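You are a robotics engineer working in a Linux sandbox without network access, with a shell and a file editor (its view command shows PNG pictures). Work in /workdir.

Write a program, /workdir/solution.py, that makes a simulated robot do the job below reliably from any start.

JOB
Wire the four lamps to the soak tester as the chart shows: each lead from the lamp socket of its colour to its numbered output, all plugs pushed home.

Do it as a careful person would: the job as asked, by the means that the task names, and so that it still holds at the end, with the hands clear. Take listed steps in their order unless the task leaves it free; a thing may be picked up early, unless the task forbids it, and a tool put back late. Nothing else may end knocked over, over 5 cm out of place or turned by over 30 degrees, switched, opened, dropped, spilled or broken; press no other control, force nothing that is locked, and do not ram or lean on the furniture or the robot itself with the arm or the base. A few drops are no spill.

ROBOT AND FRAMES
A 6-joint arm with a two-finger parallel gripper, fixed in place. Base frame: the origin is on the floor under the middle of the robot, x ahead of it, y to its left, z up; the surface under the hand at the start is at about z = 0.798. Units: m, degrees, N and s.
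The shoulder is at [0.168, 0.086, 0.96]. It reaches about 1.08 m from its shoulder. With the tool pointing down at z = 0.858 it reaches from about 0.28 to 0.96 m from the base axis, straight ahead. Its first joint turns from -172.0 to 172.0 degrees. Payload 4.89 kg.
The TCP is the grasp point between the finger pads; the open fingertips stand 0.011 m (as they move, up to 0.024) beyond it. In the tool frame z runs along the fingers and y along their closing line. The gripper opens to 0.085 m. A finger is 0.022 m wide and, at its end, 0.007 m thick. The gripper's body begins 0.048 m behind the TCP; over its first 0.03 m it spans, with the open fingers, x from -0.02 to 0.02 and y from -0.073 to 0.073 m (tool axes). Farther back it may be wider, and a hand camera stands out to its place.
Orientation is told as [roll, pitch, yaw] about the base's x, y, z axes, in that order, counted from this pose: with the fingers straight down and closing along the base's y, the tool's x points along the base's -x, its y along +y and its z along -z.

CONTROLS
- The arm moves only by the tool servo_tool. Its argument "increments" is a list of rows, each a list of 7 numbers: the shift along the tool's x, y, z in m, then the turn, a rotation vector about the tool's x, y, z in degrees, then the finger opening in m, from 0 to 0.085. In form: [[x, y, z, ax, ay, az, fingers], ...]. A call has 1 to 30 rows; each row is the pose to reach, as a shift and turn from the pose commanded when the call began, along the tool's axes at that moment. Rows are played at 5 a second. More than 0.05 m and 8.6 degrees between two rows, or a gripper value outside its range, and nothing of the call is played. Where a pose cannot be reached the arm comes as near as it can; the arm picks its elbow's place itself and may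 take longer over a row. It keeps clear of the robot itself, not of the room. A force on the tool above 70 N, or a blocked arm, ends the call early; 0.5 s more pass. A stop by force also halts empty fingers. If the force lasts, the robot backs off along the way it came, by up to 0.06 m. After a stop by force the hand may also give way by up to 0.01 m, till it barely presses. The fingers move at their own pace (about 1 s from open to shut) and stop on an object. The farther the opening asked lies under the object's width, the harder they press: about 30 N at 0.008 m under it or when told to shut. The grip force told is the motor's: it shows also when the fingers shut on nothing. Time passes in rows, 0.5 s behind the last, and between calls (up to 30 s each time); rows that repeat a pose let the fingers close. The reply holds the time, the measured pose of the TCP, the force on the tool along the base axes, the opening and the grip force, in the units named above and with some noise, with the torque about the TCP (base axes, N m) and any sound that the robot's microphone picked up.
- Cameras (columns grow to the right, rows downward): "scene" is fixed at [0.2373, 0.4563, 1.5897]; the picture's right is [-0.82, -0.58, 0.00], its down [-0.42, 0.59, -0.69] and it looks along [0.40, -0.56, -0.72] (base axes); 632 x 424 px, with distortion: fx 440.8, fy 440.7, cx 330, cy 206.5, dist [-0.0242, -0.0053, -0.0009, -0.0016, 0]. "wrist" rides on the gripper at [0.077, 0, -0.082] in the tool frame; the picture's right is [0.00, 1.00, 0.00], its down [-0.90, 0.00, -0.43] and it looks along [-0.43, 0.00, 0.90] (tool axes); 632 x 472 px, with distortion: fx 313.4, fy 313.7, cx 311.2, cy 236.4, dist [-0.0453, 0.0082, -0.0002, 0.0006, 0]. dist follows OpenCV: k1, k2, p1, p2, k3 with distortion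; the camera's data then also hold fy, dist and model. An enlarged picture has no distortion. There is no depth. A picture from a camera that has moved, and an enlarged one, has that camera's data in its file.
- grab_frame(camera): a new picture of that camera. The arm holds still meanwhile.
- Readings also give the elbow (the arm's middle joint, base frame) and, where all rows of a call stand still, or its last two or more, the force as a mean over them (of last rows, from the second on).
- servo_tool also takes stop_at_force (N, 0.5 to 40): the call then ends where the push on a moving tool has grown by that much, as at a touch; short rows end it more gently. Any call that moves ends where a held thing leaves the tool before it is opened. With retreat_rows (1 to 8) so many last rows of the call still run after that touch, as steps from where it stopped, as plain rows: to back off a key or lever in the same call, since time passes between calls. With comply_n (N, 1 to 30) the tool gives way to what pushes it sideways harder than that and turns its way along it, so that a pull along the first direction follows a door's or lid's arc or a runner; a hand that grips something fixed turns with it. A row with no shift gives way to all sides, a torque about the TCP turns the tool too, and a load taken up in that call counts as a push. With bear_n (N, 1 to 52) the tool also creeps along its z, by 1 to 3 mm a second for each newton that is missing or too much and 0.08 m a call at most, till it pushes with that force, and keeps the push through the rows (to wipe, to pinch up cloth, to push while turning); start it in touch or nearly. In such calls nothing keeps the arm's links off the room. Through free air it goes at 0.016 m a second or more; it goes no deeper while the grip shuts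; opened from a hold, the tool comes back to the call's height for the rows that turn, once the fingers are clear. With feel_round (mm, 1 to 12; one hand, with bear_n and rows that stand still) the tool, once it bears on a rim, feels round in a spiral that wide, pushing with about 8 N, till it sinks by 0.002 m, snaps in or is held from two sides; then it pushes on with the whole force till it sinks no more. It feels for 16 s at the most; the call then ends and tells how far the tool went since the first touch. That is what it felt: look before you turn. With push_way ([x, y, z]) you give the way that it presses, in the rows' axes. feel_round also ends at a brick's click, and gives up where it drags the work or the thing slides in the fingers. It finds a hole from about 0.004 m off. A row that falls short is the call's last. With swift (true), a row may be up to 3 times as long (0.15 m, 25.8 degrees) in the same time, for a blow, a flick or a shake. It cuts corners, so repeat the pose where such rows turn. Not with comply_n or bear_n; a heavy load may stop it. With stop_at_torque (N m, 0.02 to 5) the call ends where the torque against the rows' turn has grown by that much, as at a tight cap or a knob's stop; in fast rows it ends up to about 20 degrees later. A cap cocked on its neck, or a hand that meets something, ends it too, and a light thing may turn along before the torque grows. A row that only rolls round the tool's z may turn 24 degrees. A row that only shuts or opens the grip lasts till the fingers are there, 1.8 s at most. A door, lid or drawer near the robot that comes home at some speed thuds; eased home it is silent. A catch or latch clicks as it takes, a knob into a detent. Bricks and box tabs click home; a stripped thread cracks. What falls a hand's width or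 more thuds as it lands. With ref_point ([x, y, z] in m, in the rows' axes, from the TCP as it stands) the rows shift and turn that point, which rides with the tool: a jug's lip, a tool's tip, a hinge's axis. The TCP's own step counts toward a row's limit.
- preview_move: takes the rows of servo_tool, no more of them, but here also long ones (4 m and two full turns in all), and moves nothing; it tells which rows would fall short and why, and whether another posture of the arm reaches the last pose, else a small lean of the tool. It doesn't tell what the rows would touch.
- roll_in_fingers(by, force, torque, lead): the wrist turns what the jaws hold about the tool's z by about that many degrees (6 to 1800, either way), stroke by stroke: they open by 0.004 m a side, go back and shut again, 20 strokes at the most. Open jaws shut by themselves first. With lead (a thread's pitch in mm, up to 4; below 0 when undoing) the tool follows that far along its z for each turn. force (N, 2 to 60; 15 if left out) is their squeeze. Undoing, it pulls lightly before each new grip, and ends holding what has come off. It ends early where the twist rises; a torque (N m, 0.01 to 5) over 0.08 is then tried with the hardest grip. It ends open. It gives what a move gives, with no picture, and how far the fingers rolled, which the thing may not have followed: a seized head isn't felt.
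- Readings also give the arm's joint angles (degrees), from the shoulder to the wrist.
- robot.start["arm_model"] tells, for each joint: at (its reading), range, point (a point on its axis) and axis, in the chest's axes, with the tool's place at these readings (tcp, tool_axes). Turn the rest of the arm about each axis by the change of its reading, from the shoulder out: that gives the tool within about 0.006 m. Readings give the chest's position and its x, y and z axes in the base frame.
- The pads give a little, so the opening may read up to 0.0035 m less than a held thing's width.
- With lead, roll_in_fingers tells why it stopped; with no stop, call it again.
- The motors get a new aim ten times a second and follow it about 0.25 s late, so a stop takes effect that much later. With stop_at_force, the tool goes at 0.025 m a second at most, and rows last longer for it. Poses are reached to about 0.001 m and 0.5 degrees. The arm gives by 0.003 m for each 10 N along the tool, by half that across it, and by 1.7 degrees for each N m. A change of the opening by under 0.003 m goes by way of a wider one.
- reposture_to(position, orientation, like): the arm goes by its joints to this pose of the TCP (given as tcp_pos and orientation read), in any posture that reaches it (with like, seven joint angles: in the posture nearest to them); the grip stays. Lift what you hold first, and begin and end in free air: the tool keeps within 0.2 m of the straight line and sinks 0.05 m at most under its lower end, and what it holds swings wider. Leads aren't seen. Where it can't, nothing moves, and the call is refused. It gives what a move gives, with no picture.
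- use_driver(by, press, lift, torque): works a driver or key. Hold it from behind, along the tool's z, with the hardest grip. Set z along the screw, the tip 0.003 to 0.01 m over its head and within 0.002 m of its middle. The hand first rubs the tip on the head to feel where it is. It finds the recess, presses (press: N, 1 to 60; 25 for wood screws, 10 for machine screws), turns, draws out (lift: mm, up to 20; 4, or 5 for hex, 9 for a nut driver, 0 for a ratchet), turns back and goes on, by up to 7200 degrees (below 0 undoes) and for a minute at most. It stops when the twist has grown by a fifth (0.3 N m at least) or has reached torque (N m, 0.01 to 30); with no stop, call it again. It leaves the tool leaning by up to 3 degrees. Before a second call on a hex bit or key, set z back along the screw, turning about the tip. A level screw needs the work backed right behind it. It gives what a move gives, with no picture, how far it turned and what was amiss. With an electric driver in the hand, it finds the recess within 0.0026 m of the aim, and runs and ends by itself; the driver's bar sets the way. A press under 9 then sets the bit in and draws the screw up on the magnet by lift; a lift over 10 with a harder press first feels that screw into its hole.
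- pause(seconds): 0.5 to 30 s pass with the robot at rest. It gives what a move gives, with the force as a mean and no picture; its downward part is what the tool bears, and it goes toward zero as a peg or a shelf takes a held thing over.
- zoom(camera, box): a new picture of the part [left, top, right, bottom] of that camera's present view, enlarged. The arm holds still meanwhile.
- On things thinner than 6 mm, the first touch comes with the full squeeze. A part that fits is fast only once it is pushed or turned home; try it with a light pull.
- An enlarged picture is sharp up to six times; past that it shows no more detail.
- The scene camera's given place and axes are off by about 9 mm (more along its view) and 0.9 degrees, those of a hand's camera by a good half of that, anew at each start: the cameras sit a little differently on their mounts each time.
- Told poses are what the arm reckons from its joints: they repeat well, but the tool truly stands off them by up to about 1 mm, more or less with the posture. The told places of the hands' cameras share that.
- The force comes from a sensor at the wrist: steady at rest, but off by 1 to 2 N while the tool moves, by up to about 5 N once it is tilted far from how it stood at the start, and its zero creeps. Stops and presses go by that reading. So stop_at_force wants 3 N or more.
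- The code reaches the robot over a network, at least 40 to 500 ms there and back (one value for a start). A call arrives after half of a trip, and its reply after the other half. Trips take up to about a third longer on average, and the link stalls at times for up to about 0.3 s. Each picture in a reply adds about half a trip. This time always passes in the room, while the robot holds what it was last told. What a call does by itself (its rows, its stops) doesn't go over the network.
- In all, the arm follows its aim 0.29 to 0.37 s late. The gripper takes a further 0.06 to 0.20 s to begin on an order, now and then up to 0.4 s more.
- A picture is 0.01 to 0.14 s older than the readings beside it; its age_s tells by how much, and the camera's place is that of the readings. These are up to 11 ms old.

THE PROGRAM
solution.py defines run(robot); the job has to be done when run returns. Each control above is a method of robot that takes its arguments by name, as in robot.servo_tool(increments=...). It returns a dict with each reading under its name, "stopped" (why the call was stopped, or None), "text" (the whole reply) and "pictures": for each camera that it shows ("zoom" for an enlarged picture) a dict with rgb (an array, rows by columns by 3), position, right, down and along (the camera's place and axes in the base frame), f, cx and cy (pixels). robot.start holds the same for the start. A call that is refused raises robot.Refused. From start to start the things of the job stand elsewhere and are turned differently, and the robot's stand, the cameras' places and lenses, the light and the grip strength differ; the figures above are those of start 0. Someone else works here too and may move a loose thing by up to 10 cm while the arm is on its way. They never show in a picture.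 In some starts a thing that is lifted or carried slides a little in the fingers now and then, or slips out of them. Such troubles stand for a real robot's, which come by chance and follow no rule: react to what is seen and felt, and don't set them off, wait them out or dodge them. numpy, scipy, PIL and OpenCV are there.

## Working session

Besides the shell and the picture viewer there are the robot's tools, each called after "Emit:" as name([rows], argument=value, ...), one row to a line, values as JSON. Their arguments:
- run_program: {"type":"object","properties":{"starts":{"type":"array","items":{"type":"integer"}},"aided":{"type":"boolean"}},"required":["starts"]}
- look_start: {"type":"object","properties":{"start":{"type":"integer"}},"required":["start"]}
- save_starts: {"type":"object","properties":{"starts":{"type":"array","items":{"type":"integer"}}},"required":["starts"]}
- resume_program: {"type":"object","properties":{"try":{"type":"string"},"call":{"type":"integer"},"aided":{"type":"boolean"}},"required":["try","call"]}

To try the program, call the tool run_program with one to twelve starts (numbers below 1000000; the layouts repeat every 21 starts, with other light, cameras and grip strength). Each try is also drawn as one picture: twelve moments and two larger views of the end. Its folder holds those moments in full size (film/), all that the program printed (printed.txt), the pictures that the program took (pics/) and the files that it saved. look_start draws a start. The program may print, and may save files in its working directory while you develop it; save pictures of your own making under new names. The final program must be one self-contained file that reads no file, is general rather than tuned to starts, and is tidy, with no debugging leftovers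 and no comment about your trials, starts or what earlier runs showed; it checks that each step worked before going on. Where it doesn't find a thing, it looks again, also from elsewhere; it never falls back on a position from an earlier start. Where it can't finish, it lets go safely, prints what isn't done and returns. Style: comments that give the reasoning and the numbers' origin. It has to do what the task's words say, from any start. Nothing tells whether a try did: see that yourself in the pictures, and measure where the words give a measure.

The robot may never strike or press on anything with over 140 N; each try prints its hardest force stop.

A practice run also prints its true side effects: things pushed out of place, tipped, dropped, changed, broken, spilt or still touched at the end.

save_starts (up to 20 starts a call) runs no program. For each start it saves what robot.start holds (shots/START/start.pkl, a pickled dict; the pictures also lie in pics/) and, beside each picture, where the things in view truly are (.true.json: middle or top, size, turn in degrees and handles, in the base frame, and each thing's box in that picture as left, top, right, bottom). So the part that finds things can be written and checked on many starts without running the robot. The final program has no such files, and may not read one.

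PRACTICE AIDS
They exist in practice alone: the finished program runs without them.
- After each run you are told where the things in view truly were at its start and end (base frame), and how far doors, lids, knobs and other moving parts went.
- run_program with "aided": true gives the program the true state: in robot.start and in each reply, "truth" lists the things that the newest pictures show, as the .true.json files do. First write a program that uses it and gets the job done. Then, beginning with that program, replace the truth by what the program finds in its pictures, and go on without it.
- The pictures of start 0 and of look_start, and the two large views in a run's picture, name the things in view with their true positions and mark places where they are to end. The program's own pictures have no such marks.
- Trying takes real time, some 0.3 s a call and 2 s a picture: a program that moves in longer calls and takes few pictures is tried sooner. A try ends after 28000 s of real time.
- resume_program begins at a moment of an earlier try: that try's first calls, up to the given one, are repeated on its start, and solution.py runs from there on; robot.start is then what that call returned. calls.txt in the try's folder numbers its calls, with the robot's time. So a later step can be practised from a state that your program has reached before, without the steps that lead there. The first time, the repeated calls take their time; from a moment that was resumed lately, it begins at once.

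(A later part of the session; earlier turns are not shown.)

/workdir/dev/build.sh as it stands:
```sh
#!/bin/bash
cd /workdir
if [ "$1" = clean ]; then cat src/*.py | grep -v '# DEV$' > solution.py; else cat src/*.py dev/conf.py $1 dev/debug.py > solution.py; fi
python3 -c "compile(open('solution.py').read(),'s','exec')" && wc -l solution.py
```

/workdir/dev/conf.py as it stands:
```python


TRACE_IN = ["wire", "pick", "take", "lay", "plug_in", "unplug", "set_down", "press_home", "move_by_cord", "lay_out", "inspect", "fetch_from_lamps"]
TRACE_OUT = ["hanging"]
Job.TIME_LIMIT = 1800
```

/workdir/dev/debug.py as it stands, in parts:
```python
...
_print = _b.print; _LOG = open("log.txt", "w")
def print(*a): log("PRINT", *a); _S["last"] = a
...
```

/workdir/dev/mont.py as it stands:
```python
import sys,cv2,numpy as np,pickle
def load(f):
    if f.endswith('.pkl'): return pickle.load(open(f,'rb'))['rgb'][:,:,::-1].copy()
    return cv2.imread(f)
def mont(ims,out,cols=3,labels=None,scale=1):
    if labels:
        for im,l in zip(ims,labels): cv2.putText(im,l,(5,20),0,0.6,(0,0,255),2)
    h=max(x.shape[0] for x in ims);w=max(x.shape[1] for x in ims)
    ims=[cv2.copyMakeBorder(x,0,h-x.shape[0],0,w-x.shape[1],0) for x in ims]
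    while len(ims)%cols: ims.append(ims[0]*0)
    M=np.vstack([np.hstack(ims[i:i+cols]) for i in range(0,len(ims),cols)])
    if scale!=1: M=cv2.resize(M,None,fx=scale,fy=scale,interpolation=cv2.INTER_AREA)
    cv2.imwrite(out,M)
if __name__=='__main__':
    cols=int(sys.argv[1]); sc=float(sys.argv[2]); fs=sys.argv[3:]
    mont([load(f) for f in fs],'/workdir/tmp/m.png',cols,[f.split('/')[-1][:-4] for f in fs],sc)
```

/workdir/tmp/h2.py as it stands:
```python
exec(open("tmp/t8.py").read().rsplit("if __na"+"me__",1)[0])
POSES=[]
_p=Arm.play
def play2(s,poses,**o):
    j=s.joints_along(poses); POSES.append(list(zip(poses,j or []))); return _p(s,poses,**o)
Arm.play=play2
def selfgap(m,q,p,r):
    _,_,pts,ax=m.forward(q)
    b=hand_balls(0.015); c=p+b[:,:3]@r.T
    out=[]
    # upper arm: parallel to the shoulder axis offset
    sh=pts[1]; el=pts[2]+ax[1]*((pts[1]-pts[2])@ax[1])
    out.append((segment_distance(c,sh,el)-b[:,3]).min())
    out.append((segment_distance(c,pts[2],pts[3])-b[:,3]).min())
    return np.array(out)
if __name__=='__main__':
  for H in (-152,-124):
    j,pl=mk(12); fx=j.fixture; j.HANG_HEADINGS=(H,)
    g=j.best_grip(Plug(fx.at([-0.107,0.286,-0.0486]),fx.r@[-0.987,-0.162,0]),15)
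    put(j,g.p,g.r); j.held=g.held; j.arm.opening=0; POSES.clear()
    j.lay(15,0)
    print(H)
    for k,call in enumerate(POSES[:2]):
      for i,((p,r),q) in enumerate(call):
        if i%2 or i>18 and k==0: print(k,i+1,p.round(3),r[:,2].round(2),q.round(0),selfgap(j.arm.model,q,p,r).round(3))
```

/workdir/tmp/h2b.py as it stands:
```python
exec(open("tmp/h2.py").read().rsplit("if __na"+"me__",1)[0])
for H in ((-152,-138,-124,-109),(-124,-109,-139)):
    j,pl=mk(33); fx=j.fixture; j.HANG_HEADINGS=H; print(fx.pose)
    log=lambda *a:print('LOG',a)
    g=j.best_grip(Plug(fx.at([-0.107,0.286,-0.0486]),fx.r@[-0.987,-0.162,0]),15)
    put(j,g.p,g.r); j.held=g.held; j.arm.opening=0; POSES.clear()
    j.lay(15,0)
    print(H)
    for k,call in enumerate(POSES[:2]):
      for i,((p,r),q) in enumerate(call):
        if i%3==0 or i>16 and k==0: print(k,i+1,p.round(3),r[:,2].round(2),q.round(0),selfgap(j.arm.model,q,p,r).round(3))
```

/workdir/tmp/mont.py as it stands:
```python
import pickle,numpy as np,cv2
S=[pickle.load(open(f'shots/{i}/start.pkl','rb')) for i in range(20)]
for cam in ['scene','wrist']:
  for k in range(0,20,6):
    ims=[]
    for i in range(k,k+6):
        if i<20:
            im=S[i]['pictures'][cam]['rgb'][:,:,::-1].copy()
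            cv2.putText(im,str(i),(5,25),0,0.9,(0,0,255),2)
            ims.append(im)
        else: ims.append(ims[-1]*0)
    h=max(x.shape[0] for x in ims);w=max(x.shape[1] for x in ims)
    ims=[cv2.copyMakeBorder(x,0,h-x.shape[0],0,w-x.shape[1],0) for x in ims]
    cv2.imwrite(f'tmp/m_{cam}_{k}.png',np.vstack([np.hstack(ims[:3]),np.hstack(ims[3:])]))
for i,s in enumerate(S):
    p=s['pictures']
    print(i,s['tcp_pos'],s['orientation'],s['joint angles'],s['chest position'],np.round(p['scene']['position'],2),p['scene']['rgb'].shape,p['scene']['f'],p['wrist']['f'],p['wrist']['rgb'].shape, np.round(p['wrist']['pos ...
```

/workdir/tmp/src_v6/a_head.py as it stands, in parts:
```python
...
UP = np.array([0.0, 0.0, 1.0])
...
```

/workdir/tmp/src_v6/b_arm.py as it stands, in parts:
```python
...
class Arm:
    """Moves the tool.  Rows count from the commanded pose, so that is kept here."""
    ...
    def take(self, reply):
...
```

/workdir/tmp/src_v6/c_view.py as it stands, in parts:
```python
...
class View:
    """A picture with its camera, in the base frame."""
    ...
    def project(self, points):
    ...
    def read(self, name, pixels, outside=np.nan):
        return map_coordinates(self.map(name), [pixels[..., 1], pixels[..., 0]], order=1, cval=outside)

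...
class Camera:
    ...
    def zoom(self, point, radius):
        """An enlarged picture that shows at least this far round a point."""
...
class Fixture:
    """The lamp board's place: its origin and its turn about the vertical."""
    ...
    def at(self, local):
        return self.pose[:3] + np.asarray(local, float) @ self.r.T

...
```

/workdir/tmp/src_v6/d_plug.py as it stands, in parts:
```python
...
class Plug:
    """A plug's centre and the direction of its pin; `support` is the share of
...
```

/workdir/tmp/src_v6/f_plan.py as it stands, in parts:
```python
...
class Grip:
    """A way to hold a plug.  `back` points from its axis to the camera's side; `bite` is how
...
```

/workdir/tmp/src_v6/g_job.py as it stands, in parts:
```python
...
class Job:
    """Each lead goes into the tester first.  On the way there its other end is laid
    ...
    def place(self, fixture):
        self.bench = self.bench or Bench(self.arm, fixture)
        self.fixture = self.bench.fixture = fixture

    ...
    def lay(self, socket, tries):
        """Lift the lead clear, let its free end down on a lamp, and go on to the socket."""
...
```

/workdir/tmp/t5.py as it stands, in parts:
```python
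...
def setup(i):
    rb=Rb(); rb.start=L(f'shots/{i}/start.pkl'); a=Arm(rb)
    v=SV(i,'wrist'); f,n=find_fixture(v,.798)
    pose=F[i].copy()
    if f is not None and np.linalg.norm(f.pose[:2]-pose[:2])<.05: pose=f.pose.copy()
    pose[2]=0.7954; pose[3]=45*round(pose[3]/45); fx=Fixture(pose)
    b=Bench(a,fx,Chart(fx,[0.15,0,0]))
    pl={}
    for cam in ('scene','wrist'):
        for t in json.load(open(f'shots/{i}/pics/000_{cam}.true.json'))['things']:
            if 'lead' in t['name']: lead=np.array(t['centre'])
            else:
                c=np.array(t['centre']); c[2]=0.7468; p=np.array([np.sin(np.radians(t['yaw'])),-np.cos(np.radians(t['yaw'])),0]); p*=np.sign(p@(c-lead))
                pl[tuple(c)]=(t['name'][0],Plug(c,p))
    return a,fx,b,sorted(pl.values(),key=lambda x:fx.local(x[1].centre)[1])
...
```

```bash
cd /workdir; sed -i 's/pose=F\[i\].copy()/pose=F[i%21].copy()/' tmp/t5.py; python3 tmp/h2b.py
```

```text
[ 0.5983 -0.156   0.7954  0.    ]
LOG ('laying', 0, -138, array([ 0.3214, -0.5567, -0.766 ]))
(-152, -138, -124, -109)
0 1 [0.506 0.132 0.774] [-0.76 -0.12 -0.64] [ 3. 42. 91. 83. 95. -4.] [0.37  0.134]
0 4 [0.507 0.133 0.809] [-0.73 -0.08 -0.68] [ 2. 37. 92. 83. 93.  2.] [0.363 0.136]
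0 7 [0.507 0.135 0.855] [-0.62  0.02 -0.79] [-0. 28. 98. 88. 89. 23.] [0.366 0.14 ]
0 10 [0.508 0.137 0.9  ] [-0.47  0.04 -0.88] [ -1.  18. 103.  93.  88.  45.] [0.383 0.141]
0 13 [0.509 0.139 0.946] [-0.3   0.   -0.95] [  0.  10. 106.  98.  90.  68.] [0.391 0.14 ]
0 16 [0.51  0.141 0.992] [-0.16 -0.1  -0.98] [  4.   4. 106. 101.  95.  94.] [0.392 0.134]
0 18 [0.51  0.142 1.022] [-0.08 -0.2  -0.98] [  7.   2. 105. 101. 101. 111.] [0.402 0.128]
0 19 [0.51  0.143 1.037] [-0.05 -0.26 -0.97] [  8.   1. 104. 100. 104. 120.] [0.408 0.125]
0 20 [0.511 0.143 1.053] [-0.03 -0.31 -0.95] [ 10.   1. 102.  99. 108. 129.] [0.415 0.121]
0 21 [0.511 0.144 1.068] [-0.02 -0.37 -0.93] [ 12.   1. 101.  96. 111. 138.] [0.423 0.118]
0 22 [0.511 0.145 1.083] [-0.01 -0.42 -0.91] [ 14.   2.  98.  93. 114. 147.] [0.431 0.114]
0 23 [0.511 0.145 1.098] [-0.02 -0.48 -0.88] [ 15.   3.  96.  89. 117. 157.] [0.43  0.111]
0 24 [0.512 0.146 1.113] [-0.03 -0.53 -0.85] [ 16.   4.  93.  85. 120. 167.] [0.426 0.108]
1 1 [0.512 0.146 1.113] [-0.03 -0.53 -0.85] [ 16.   4.  93.  85. 120. 167.] [0.426 0.108]
1 4 [0.511 0.132 1.113] [-0.03 -0.53 -0.85] [ 15.   3.  94.  86. 120. 165.] [0.426 0.107]
1 7 [0.508 0.062 1.113] [-0.03 -0.53 -0.85] [  7.  -2. 100.  92. 122. 156.] [0.426 0.106]
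1 10 [ 0.504 -0.051  1.113] [-0.03 -0.53 -0.85] [ -7.  -7. 107. 103. 122. 139.] [0.42  0.105]
1 13 [ 0.5   -0.168  1.113] [-0.03 -0.53 -0.85] [-22.  -7. 110. 114. 120. 122.] [0.427 0.108]
1 16 [ 0.496 -0.257  1.113] [-0.03 -0.53 -0.85] [-33.  -5. 109. 122. 117. 110.] [0.445 0.111]
1 19 [ 0.495 -0.286  1.113] [-0.03 -0.53 -0.85] [-36.  -3. 108. 124. 116. 106.] [0.449 0.112]
[ 0.5983 -0.156   0.7954  0.    ]
LOG ('laying', 0, -124, array([ 0.3214, -0.5567, -0.766 ]))
(-124, -109, -139)
0 1 [0.506 0.132 0.774] [-0.76 -0.12 -0.64] [ 3. 42. 91. 83. 95. -4.] [0.37  0.134]
0 4 [0.506 0.133 0.81 ] [-0.72 -0.08 -0.69] [ 2. 37. 93. 83. 93.  2.] [0.364 0.136]
0 7 [0.507 0.136 0.857] [-0.57 -0.   -0.82] [  0.  26. 100.  91.  90.  22.] [0.367 0.139]
0 10 [0.507 0.138 0.905] [-0.39  0.   -0.92] [  0.  16. 105.  98.  90.  44.] [0.382 0.139]
0 13 [0.508 0.14  0.953] [-0.2  -0.07 -0.98] [  3.   7. 109. 104.  94.  67.] [0.395 0.136]
0 16 [0.508 0.143 1.   ] [-0.04 -0.21 -0.98] [  7.   2. 109. 107. 102.  93.] [0.397 0.127]
0 18 [0.508 0.144 1.032] [ 0.03 -0.33 -0.94] [ 11.   0. 108. 106. 109. 110.] [0.406 0.119]
0 19 [0.508 0.145 1.048] [ 0.06 -0.39 -0.92] [ 13.   0. 106. 105. 113. 119.] [0.412 0.115]
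0 20 [0.509 0.146 1.064] [ 0.08 -0.45 -0.89] [ 15.   0. 104. 102. 117. 128.] [0.419 0.111]
0 21 [0.509 0.147 1.08 ] [ 0.08 -0.51 -0.85] [ 17.   1. 102.  99. 121. 138.] [0.426 0.106]
0 22 [0.509 0.148 1.096] [ 0.08 -0.57 -0.82] [ 19.   2. 100.  94. 125. 148.] [0.433 0.102]
0 23 [0.509 0.148 1.112] [ 0.07 -0.63 -0.77] [ 20.   3.  96.  89. 128. 159.] [0.431 0.099]
1 1 [0.509 0.148 1.112] [ 0.07 -0.63 -0.77] [ 20.   3.  96.  89. 128. 159.] [0.431 0.099]
1 4 [0.508 0.135 1.112] [ 0.07 -0.63 -0.77] [ 19.   2.  98.  90. 128. 157.] [0.431 0.098]
1 7 [0.505 0.067 1.112] [ 0.07 -0.63 -0.77] [ 11.  -3. 105.  98. 129. 147.] [0.424 0.094]
1 10 [ 0.5   -0.043  1.112] [ 0.07 -0.63 -0.77] [ -3.  -9. 113. 112. 129. 129.] [0.412 0.094]
1 13 [ 0.494 -0.156  1.112] [ 0.07 -0.63 -0.77] [-19. -10. 117. 126. 125. 109.] [0.417 0.103]
1 16 [ 0.49  -0.243  1.112] [ 0.07 -0.63 -0.77] [-31.  -8. 117. 135. 120.  97.] [0.427 0.108]
1 19 [ 0.488 -0.271  1.112] [ 0.07 -0.63 -0.77] [-34.  -7. 116. 138. 119.  93.] [0.43  0.109]
```

```bash
cd /workdir; cat dev/base.py | head -40; cat dev/e18.py | head -30; cat > solution.py <<'E'
def run(robot):
    for w in (0.0, 0.085, 0.0, 0.028, 0.0):
        r = robot.servo_tool(increments=[[0,0,0,0,0,0,w]])
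        print(w, r["width"], r["finger_force"])
    robot.grab_frame(camera="wrist")
E
```

```text
import time, pickle
import numpy as np, cv2
from scipy.spatial.transform import Rotation as Rot
np.set_printoptions(precision=4, suppress=True, linewidth=160)
R0 = np.diag([-1.0, 1.0, -1.0])
def rot_of(rpy): return Rot.from_euler('xyz', rpy, degrees=True).as_matrix() @ R0
def rpy_of(R): return Rot.from_matrix(R @ R0).as_euler('xyz', degrees=True)
def rv(v): return Rot.from_rotvec(np.asarray(v, float), degrees=True).as_matrix()
def unit(v): v = np.asarray(v, float); return v / np.linalg.norm(v)
class Arm:
    def __init__(s, robot):
        s.r = robot; s.last = robot.start; s.sync(); s.w = s.last['width']; s.w=min(max(s.w,0),0.085); s.n = 0; s.log=[]
    def sync(s):
        s.p = np.array(s.last['tcp_pos']); s.R = rot_of(s.last['orientation'])
    def rows(s, poses, **kw):
        rows = []
        for p, R, w in poses:
            rows.append([*map(float, s.R.T @ (p - s.p)), *map(float, Rot.from_matrix(s.R.T @ R).as_rotvec(degrees=True)), float(w)])
        s.last = s.r.servo_tool(increments=rows, **kw)
        s.p, s.R, s.w = poses[-1]
        if s.last['stopped']:
            print('STOP', s.last['stopped']); s.sync()
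        odd=[l for l in s.last['text'].split('\n') if not l.startswith(('time_s','tcp_pos','orientation','contact_force','moment','width','finger_force','joint','elbow','chest','stopped'))]
        if odd: print('ODD',odd)
        return s.last
    def go(s, p=None, R=None, w=None, step=0.04, dang=8.0, hold=0, **kw):
        p = s.p if p is None else np.asarray(p, float); R = s.R if R is None else R; w = s.w if w is None else w
        d = Rot.from_matrix(s.R.T @ R).as_rotvec(degrees=True)
        n = int(max(1, np.ceil(np.linalg.norm(p - s.p) / step), np.ceil(np.linalg.norm(d) / dang)))
        poses = [(s.p + (p - s.p) * k / n, s.R @ rv(d * k / n), w) for k in range(1, n + 1)]
        poses += [poses[-1]] * hold
        for i in range(0, len(poses), 20):
            r = s.rows(poses[i:i + 20], **kw)
            if r['stopped']: break
        return r
    def pic(s, cam='wrist', box=None, name=None):
        r = s.r.grab_frame(camera=cam) if box is None else s.r.zoom(camera=cam, box=[int(b) for b in box])
        P = r['pictures'][cam if box is None else 'zoom']
        P = dict(P); P['tcp'] = r.get('tcp_pos'); P['ori'] = r.get('orientation'); P['truth'] = r.get('truth')
        s.n += 1

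Job.TIME_LIMIT = 100
_z = Camera.zoom
def _zoom(self, *a):
    v = _z(self, *a)
    if not hasattr(self, "_once"): self._once = 1; log("ZOOMREPLY", list(_S["reply"].keys()), _S["reply"]["text"])
    return v
Camera.zoom = _zoom
_st = Arm.settle
def _settle(self):
    p, r = self.aim_p, self.aim_r
    _st(self)
    log("settle", (self.p - p) * 1e3, turn_of(self.r @ r.T))
Arm.settle = _settle
```

Emit:
resume_program(try="runs/030_start33", call=41)

```text
start 33: the program ran to its end; ended at 91 s after 6 calls; force stops 1, the hardest at 70 N; side effects: none; picture: runs/032_start33/film.png
truly, at the start (base frame, m): orange test lead middle [0.634, 0.15, 0.743]; orange plug middle [0.489, 0.126, 0.747], turned -81.0 degrees; orange plug middle [0.779, 0.173, 0.747], turned -81.0 degrees; blue test lead middle [0.654, -0.458, 0.743]; blue plug middle [0.509, -0.444, 0.747], turned -100.0 degrees; blue plug middle [0.8, -0.465, 0.747], turned -95.0 degrees; orange test lead middle [0.53, 0.163, 0.743]; orange plug middle [0.387, 0.147, 0.747], turned -83.0 degrees; orange plug middle [0.673, 0.18, 0.747], turned -83.0 degrees; blue test lead middle [0.534, -0.486, 0.743]; blue plug middle [0.392, -0.467, 0.748], turned -99.0 degrees; blue plug middle [0.677, -0.503, 0.748], turned -97.0 degrees; orange test lead middle [0.537, 0.228, 0.743]; orange plug middle [0.391, 0.217, 0.747], turned -86.0 degrees; orange plug middle [0.684, 0.237, 0.747], turned -86.0 degrees; blue test lead middle [0.613, -0.534, 0.743]
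truly, at the end (base frame, m): orange test lead middle [0.617, -0.07, 0.801]; orange plug middle [0.672, -0.193, 0.808], turned -21.0 degrees; orange plug middle [0.578, 0.066, 0.802], turned -1.0 degrees; orange test lead middle [0.53, 0.163, 0.743]; orange plug middle [0.388, 0.146, 0.748], turned -83.0 degrees; orange plug middle [0.673, 0.179, 0.748], turned -83.0 degrees; orange test lead middle [0.537, 0.228, 0.743]; orange plug middle [0.391, 0.217, 0.747], turned -86.0 degrees; orange plug middle [0.684, 0.237, 0.747], turned -86.0 degrees; orange test lead middle [0.596, 0.32, 0.743]; orange plug middle [0.455, 0.349, 0.747], turned -101.0 degrees; orange plug middle [0.737, 0.293, 0.747], turned -101.0 degrees; blue test lead middle [0.651, -0.626, 0.743]; blue plug middle [0.794, -0.639, 0.747], turned -95.0 degrees; supply carton middle [0.935, 0.34, 0.765], turned -86.0 degrees; wiring chart middle [0.851, -0.14, 0.873], turned -92.0 degrees
0.0 0.034 16.8
0.085 0.0348 0.0
0.0 0.0348 16.0
0.028 0.0348 0.1
0.0 0.0348 16.3
```

```bash
cd /workdir; cat > dev/e21.py <<'E'

import pickle
def run(robot):
    first = pickle.load(open("/workdir/shots/33/start.pkl", "rb"))
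    now = robot.start
    class R: 
        start = first; Refused = robot.Refused
        def __getattr__(s, n): return getattr(robot, n)
    j = Job(R()); j.arm.take(now); a = j.arm
    j.place(Fixture(np.array([0.59503, -0.15973, 0.79495, -0.0329]))); fx = j.fixture
    j.wiring = {10:0, 8:1, 9:2, 12:3, 11:4, 14:5, 15:6, 13:7}
    g = Grip(Plug(fx.at([-0.107,0.286,-0.0486]), fx.r @ [-0.987,-0.162,0]), UP)
    a.aim_p, a.aim_r, a.opening = a.p, g.r, 0.0
    j.held = g.held; j.HANG_HEADINGS = (-152, -138, -124, -109)
    play = Arm.play
    sc = View(first["pictures"]["scene"])
    def slow(s, poses, **o):
        for lo, hi in ((0, 8), (8, 12), (12, 15), (15, 17), (17, 19), (19, 20), (20, 21), (21, 22), (22, 24)):
            ok = play(s, poses[lo:hi])
            print(hi, ok, s.force, s.width, s.stopped)
            u = sc.project(s.p - 0.03 * UP); robot.zoom(camera="scene", box=[int(v) for v in (max(0,u[0]-90), max(0,u[1]-70), max(0,u[0]-90)+180, max(0,u[1]-70)+140)])
            robot.grab_frame(camera="wrist")
        raise SystemError
    Arm.play = slow
    try: j.lay(15, 0)
    except SystemError: pass
E
cat src/*.py | grep -v '# DEV$' | cat - dev/e21.py > solution.py
```

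```text
(no output)
```

Emit:
resume_program(try="runs/030_start33", call=25)

```text
start 33: the program ran to its end; ended at 50 s after 28 calls; force stops 0; side effects: sk orange lead0 a is still touched; picture: runs/033_start33/film.png
truly, at the start (base frame, m): orange test lead middle [0.634, 0.15, 0.743]; orange plug middle [0.489, 0.126, 0.747], turned -81.0 degrees; orange plug middle [0.779, 0.173, 0.747], turned -81.0 degrees; blue test lead middle [0.654, -0.458, 0.743]; blue plug middle [0.509, -0.444, 0.747], turned -100.0 degrees; blue plug middle [0.8, -0.465, 0.747], turned -95.0 degrees; orange test lead middle [0.53, 0.163, 0.743]; orange plug middle [0.387, 0.147, 0.747], turned -83.0 degrees; orange plug middle [0.673, 0.18, 0.747], turned -83.0 degrees; blue test lead middle [0.534, -0.486, 0.743]; blue plug middle [0.392, -0.467, 0.748], turned -99.0 degrees; blue plug middle [0.677, -0.503, 0.748], turned -97.0 degrees; orange test lead middle [0.537, 0.228, 0.743]; orange plug middle [0.391, 0.217, 0.747], turned -86.0 degrees; orange plug middle [0.684, 0.237, 0.747], turned -86.0 degrees; blue test lead middle [0.613, -0.534, 0.743]
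truly, at the end (base frame, m): orange test lead middle [0.47, 0.103, 1.03]; orange plug middle [0.505, 0.129, 1.096], turned 136.0 degrees; orange plug middle [0.469, 0.091, 0.886], turned 134.0 degrees; blue test lead middle [0.654, -0.458, 0.743]; blue plug middle [0.8, -0.465, 0.747], turned -95.0 degrees; orange test lead middle [0.53, 0.163, 0.743]; orange plug middle [0.388, 0.146, 0.748], turned -83.0 degrees; orange plug middle [0.673, 0.179, 0.748], turned -83.0 degrees; blue test lead middle [0.534, -0.486, 0.743]; blue plug middle [0.392, -0.467, 0.748], turned -99.0 degrees; blue plug middle [0.677, -0.503, 0.748], turned -97.0 degrees; orange test lead middle [0.537, 0.228, 0.743]; orange plug middle [0.391, 0.217, 0.747], turned -86.0 degrees; orange plug middle [0.684, 0.237, 0.747], turned -86.0 degrees; blue test lead middle [0.613, -0.534, 0.743]; blue plug middle [0.467, -0.544, 0.747], turned -86.0 degrees
8 True [ 0.6  3.  -0.2] 0.0149 None
12 True [ 0.3  1.3 -0.7] 0.0149 None
15 True [ 0.1  0.9 -0.5] 0.0149 None
17 True [ 0.3  0.4 -0.8] 0.0149 None
19 True [ 0.3 -0.5 -0.2] 0.0149 None
20 True [ 0.2  0.1 -0.8] 0.0149 None
21 True [ 0.2 -0.1 -0.5] 0.0149 None
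22 True [ 0.4 -0.1 -1.1] 0.0149 None
24 True [ 0.9 -0.8 -0.9] 0.0149 None
```

```bash
cd /workdir; python3 - <<'E'
exec(open('/workdir/dev/lib.py').read())
fs=sorted(glob.glob('runs/033_start33/pics/*zoom*.png'))[-9:]
print(fs)
ims=[cv2.resize(cv2.imread(f),(560,436)) for f in fs]
mont(ims,'/workdir/tmp/m.png',3,['8','12','15','17','19','20','21','22','24'],0.9)
E
```

```text
['runs/033_start33/pics/034_zoom.png', 'runs/033_start33/pics/037_zoom.png', 'runs/033_start33/pics/041_zoom.png', 'runs/033_start33/pics/044_zoom.png', 'runs/033_start33/pics/047_zoom.png', 'runs/033_start33/pics/051_zoom.png', 'runs/033_start33/pics/054_zoom.png', 'runs/033_start33/pics/057_zoom.png', 'runs/033_start33/pics/060_zoom.png']
```

View /workdir/tmp/m.png

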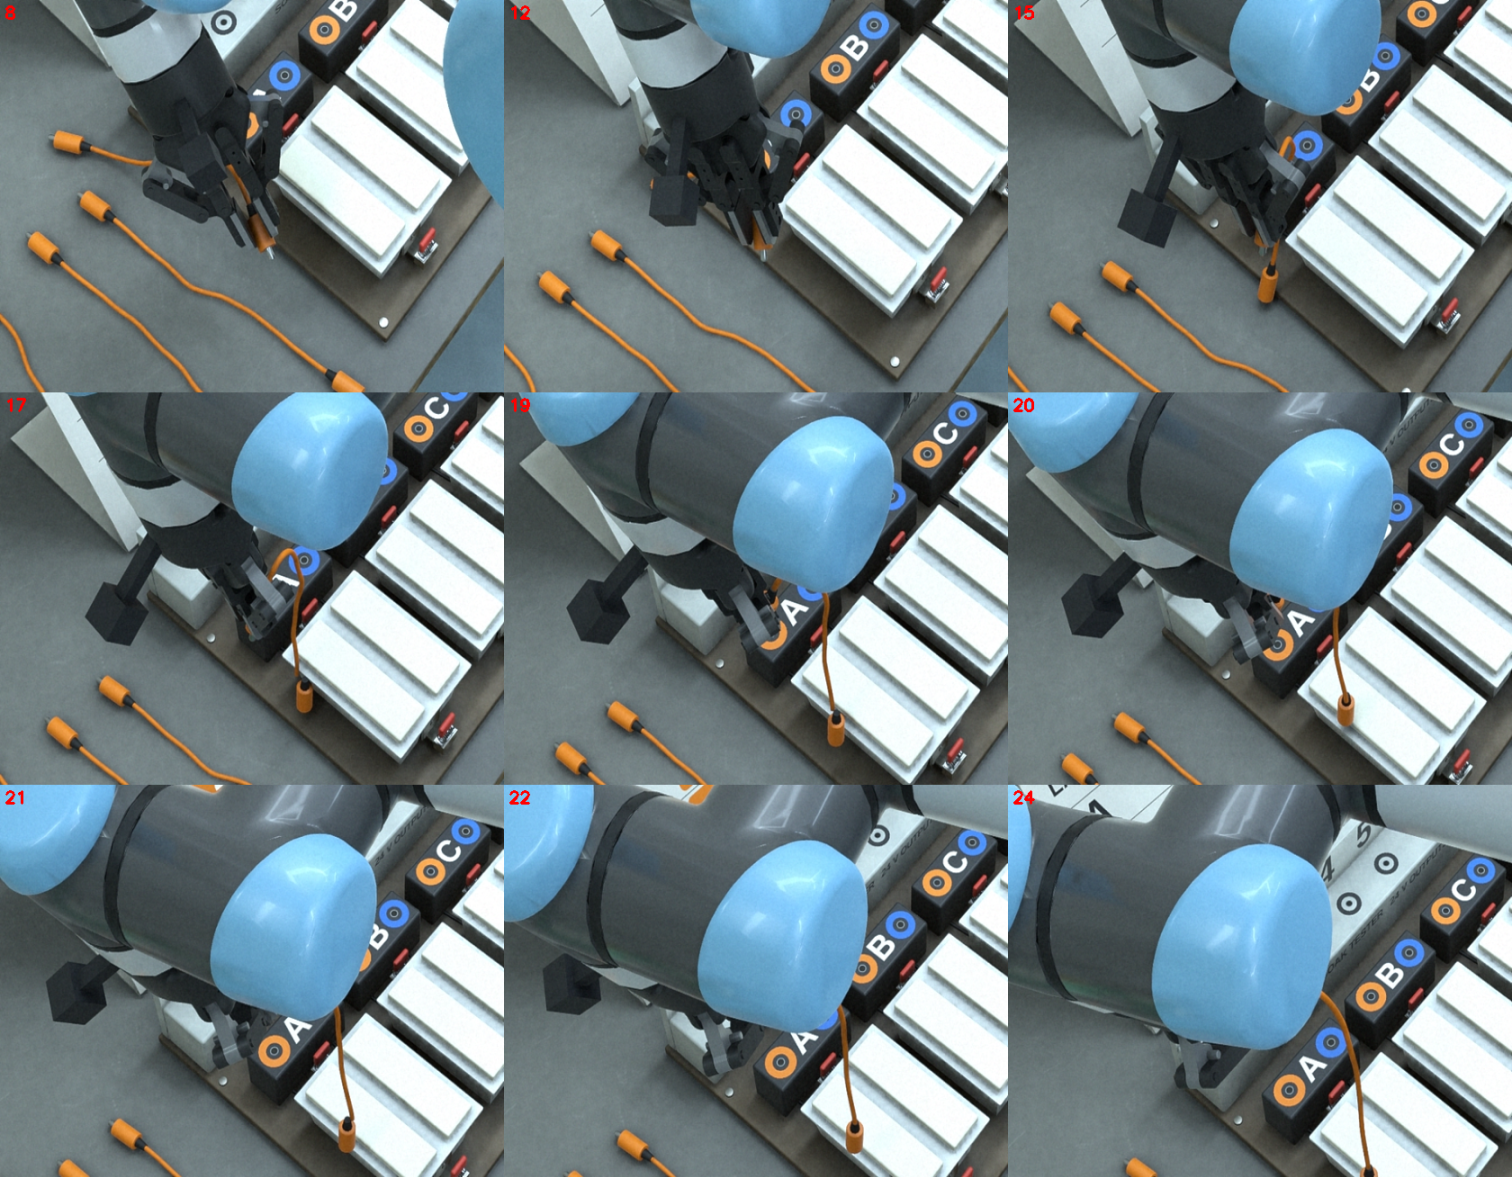

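```bash
cd /workdir; cat > dev/e22.py <<'E'

Job.HANG_HEADINGS = (-152, -138, -124, -109)
_h = Job.hoist
def _hoist(self, *a):
    play = Arm.play; robot = self.arm.robot
    sc = View(robot.start["pictures"]["scene"])
    def part(s, poses, **o):
        for lo, hi in ((0, 18), (18, 19), (19, 20)):
            ok = play(s, poses[lo:hi])
            _print(hi, len(poses), ok, s.force, s.width, s.stopped)
            u = sc.project(self.fixture.at([-0.05, 0.23, 0.02])); robot.zoom(camera="scene", box=[int(v) for v in (max(0,u[0]-70), max(0,u[1]-55), max(0,u[0]-70)+140, max(0,u[1]-55)+110)])
            robot.grab_frame(camera="wrist")
        raise SystemError
    Arm.play = part
    try: return _h(self, *a)
    finally: Arm.play = play
Job.hoist = _hoist
_w = Job.work
def _work(self):
    try: _w(self)
    except SystemError: pass
Job.work = _work
E
dev/build.sh dev/e22.py
```

```text
1944 solution.py
```

Emit:
run_program(starts=[33], aided=true)

```text
start 33: the program ran to its end; ended at 40 s after 35 calls; force stops 0; side effects: sk orange lead0 a is still touched; picture: runs/034_start33/film.png
truly, at the start (base frame, m): orange test lead middle [0.634, 0.15, 0.743]; orange plug middle [0.489, 0.126, 0.747], turned -81.0 degrees; orange plug middle [0.779, 0.173, 0.747], turned -81.0 degrees; blue test lead middle [0.654, -0.458, 0.743]; blue plug middle [0.509, -0.444, 0.747], turned -100.0 degrees; blue plug middle [0.8, -0.465, 0.747], turned -95.0 degrees; orange test lead middle [0.53, 0.163, 0.743]; orange plug middle [0.387, 0.147, 0.747], turned -83.0 degrees; orange plug middle [0.673, 0.18, 0.747], turned -83.0 degrees; blue test lead middle [0.534, -0.486, 0.743]; blue plug middle [0.392, -0.467, 0.748], turned -99.0 degrees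; blue plug middle [0.677, -0.503, 0.748], turned -97.0 degrees; orange test lead middle [0.537, 0.228, 0.743]; orange plug middle [0.391, 0.217, 0.747], turned -86.0 degrees; orange plug middle [0.684, 0.237, 0.747], turned -86.0 degrees; blue test lead middle [0.613, -0.534, 0.743]
truly, at the end (base frame, m): orange test lead middle [0.497, 0.087, 0.968]; orange plug middle [0.506, 0.13, 1.032], turned 163.0 degrees; orange plug middle [0.507, 0.084, 0.824], turned 171.0 degrees; blue test lead middle [0.654, -0.458, 0.743]; blue plug middle [0.8, -0.465, 0.747], turned -95.0 degrees; orange test lead middle [0.53, 0.163, 0.743]; orange plug middle [0.388, 0.146, 0.748], turned -83.0 degrees; orange plug middle [0.673, 0.179, 0.748], turned -83.0 degrees; blue test lead middle [0.534, -0.486, 0.743]; blue plug middle [0.677, -0.503, 0.748], turned -97.0 degrees; orange test lead middle [0.537, 0.228, 0.743]; orange plug middle [0.391, 0.217, 0.747], turned -86.0 degrees; orange plug middle [0.684, 0.237, 0.747], turned -86.0 degrees; blue test lead middle [0.613, -0.534, 0.743]; blue plug middle [0.467, -0.544, 0.747], turned -86.0 degrees; blue plug middle [0.76, -0.523, 0.747], turned -86.0 degrees
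18 24 True [ 0.6  0.6 -0.5] 0.0149 None
19 24 True [ 0.3  0.4 -0.4] 0.0149 None
20 24 True [ 0.2  0.1 -1.1] 0.0149 None
Not done: lamp D, blue lead, to output 6.
```

```bash
cd /workdir; python3 - <<'E'
exec(open('/workdir/dev/lib.py').read())
fs=sorted(glob.glob('runs/034_start33/pics/*.png'))[-6:]
print(fs)
ims=[cv2.resize(cv2.imread(f),(560,436)) for f in fs[0::2]+fs[1::2]]
mont(ims,'/workdir/tmp/m.png',3,['18','19','20']*2,0.9)
E
sed -n 1,12p runs/034_start33/log.txt | cut -c1-160; sed -n 24,30p runs/034_start33/calls.txt
```

```text
['runs/034_start33/pics/033_zoom.png', 'runs/034_start33/pics/034_wrist.png', 'runs/034_start33/pics/037_zoom.png', 'runs/034_start33/pics/038_wrist.png', 'runs/034_start33/pics/040_zoom.png', 'runs/034_start33/pics/041_wrist.png']
[14s c13 p5] CAL [0.59504, -0.15968, 0.79497, -0.03566] [-0.0038, -0.00175, -0.00208, 0.12205, -0.05995, 0.34926] [1.0688817501068115, 1.0010021924972534, 0.930
[17s c16 p6] CHART {10: 0, 8: 1, 9: 2, 12: 3, 11: 4, 14: 5, 15: 6, 13: 7} [ 0.166  0.027 -0.056] -2.1798
[17s c16 p6] > wire 15
[21s c19 p7] table [('Plug(c=[-0.107  0.285 -0.049] pin=[-0.987 -0.16   0.   ] s=0.00)', 0.0), ('Plug(c=[-0.209  0.306 -0.049] pin=[-0.994 -0.111  0.   ] s=0.00
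[21s c19 p7] > pick Grip(c=[-0.107  0.285 -0.049] pin=[-0.987 -0.16   0.   ] cost=0.0 held=[-3.129  0.    22.501] 40) 15
[27s c22 p8] pick sees Plug(c=[-0.106  0.286 -0.049] pin=[-0.987 -0.164  0.   ] s=0.96) ['TRUE c=[-0.106  0.286 -0.048] yaw=9 tilt=90']
[27s c22 p8] > take Grip(c=[-0.106  0.286 -0.049] pin=[-0.987 -0.164  0.   ] cost=0.0 held=[-3.129 -0.    22.501] 40)
[32s c25 p8] closed 0.0149 [0.83 3.72 1.35]
[32s c25 p8] > lay 15 0
[40s c35 p14] PRINT Not done: lamp A, orange lead, to output 3.
[40s c35 p14] PRINT Not done: lamp A, blue lead, to output 1.
[40s c35 p14] PRINT Not done: lamp B, orange lead, to output 2.
24 30.7 s servo_tool
25 32.1 s servo_tool
26 32.3 s preview_move
27 36.7 s servo_tool
28 36.9 s zoom
29 37.2 s grab_frame
30 38.3 s servo_tool
```

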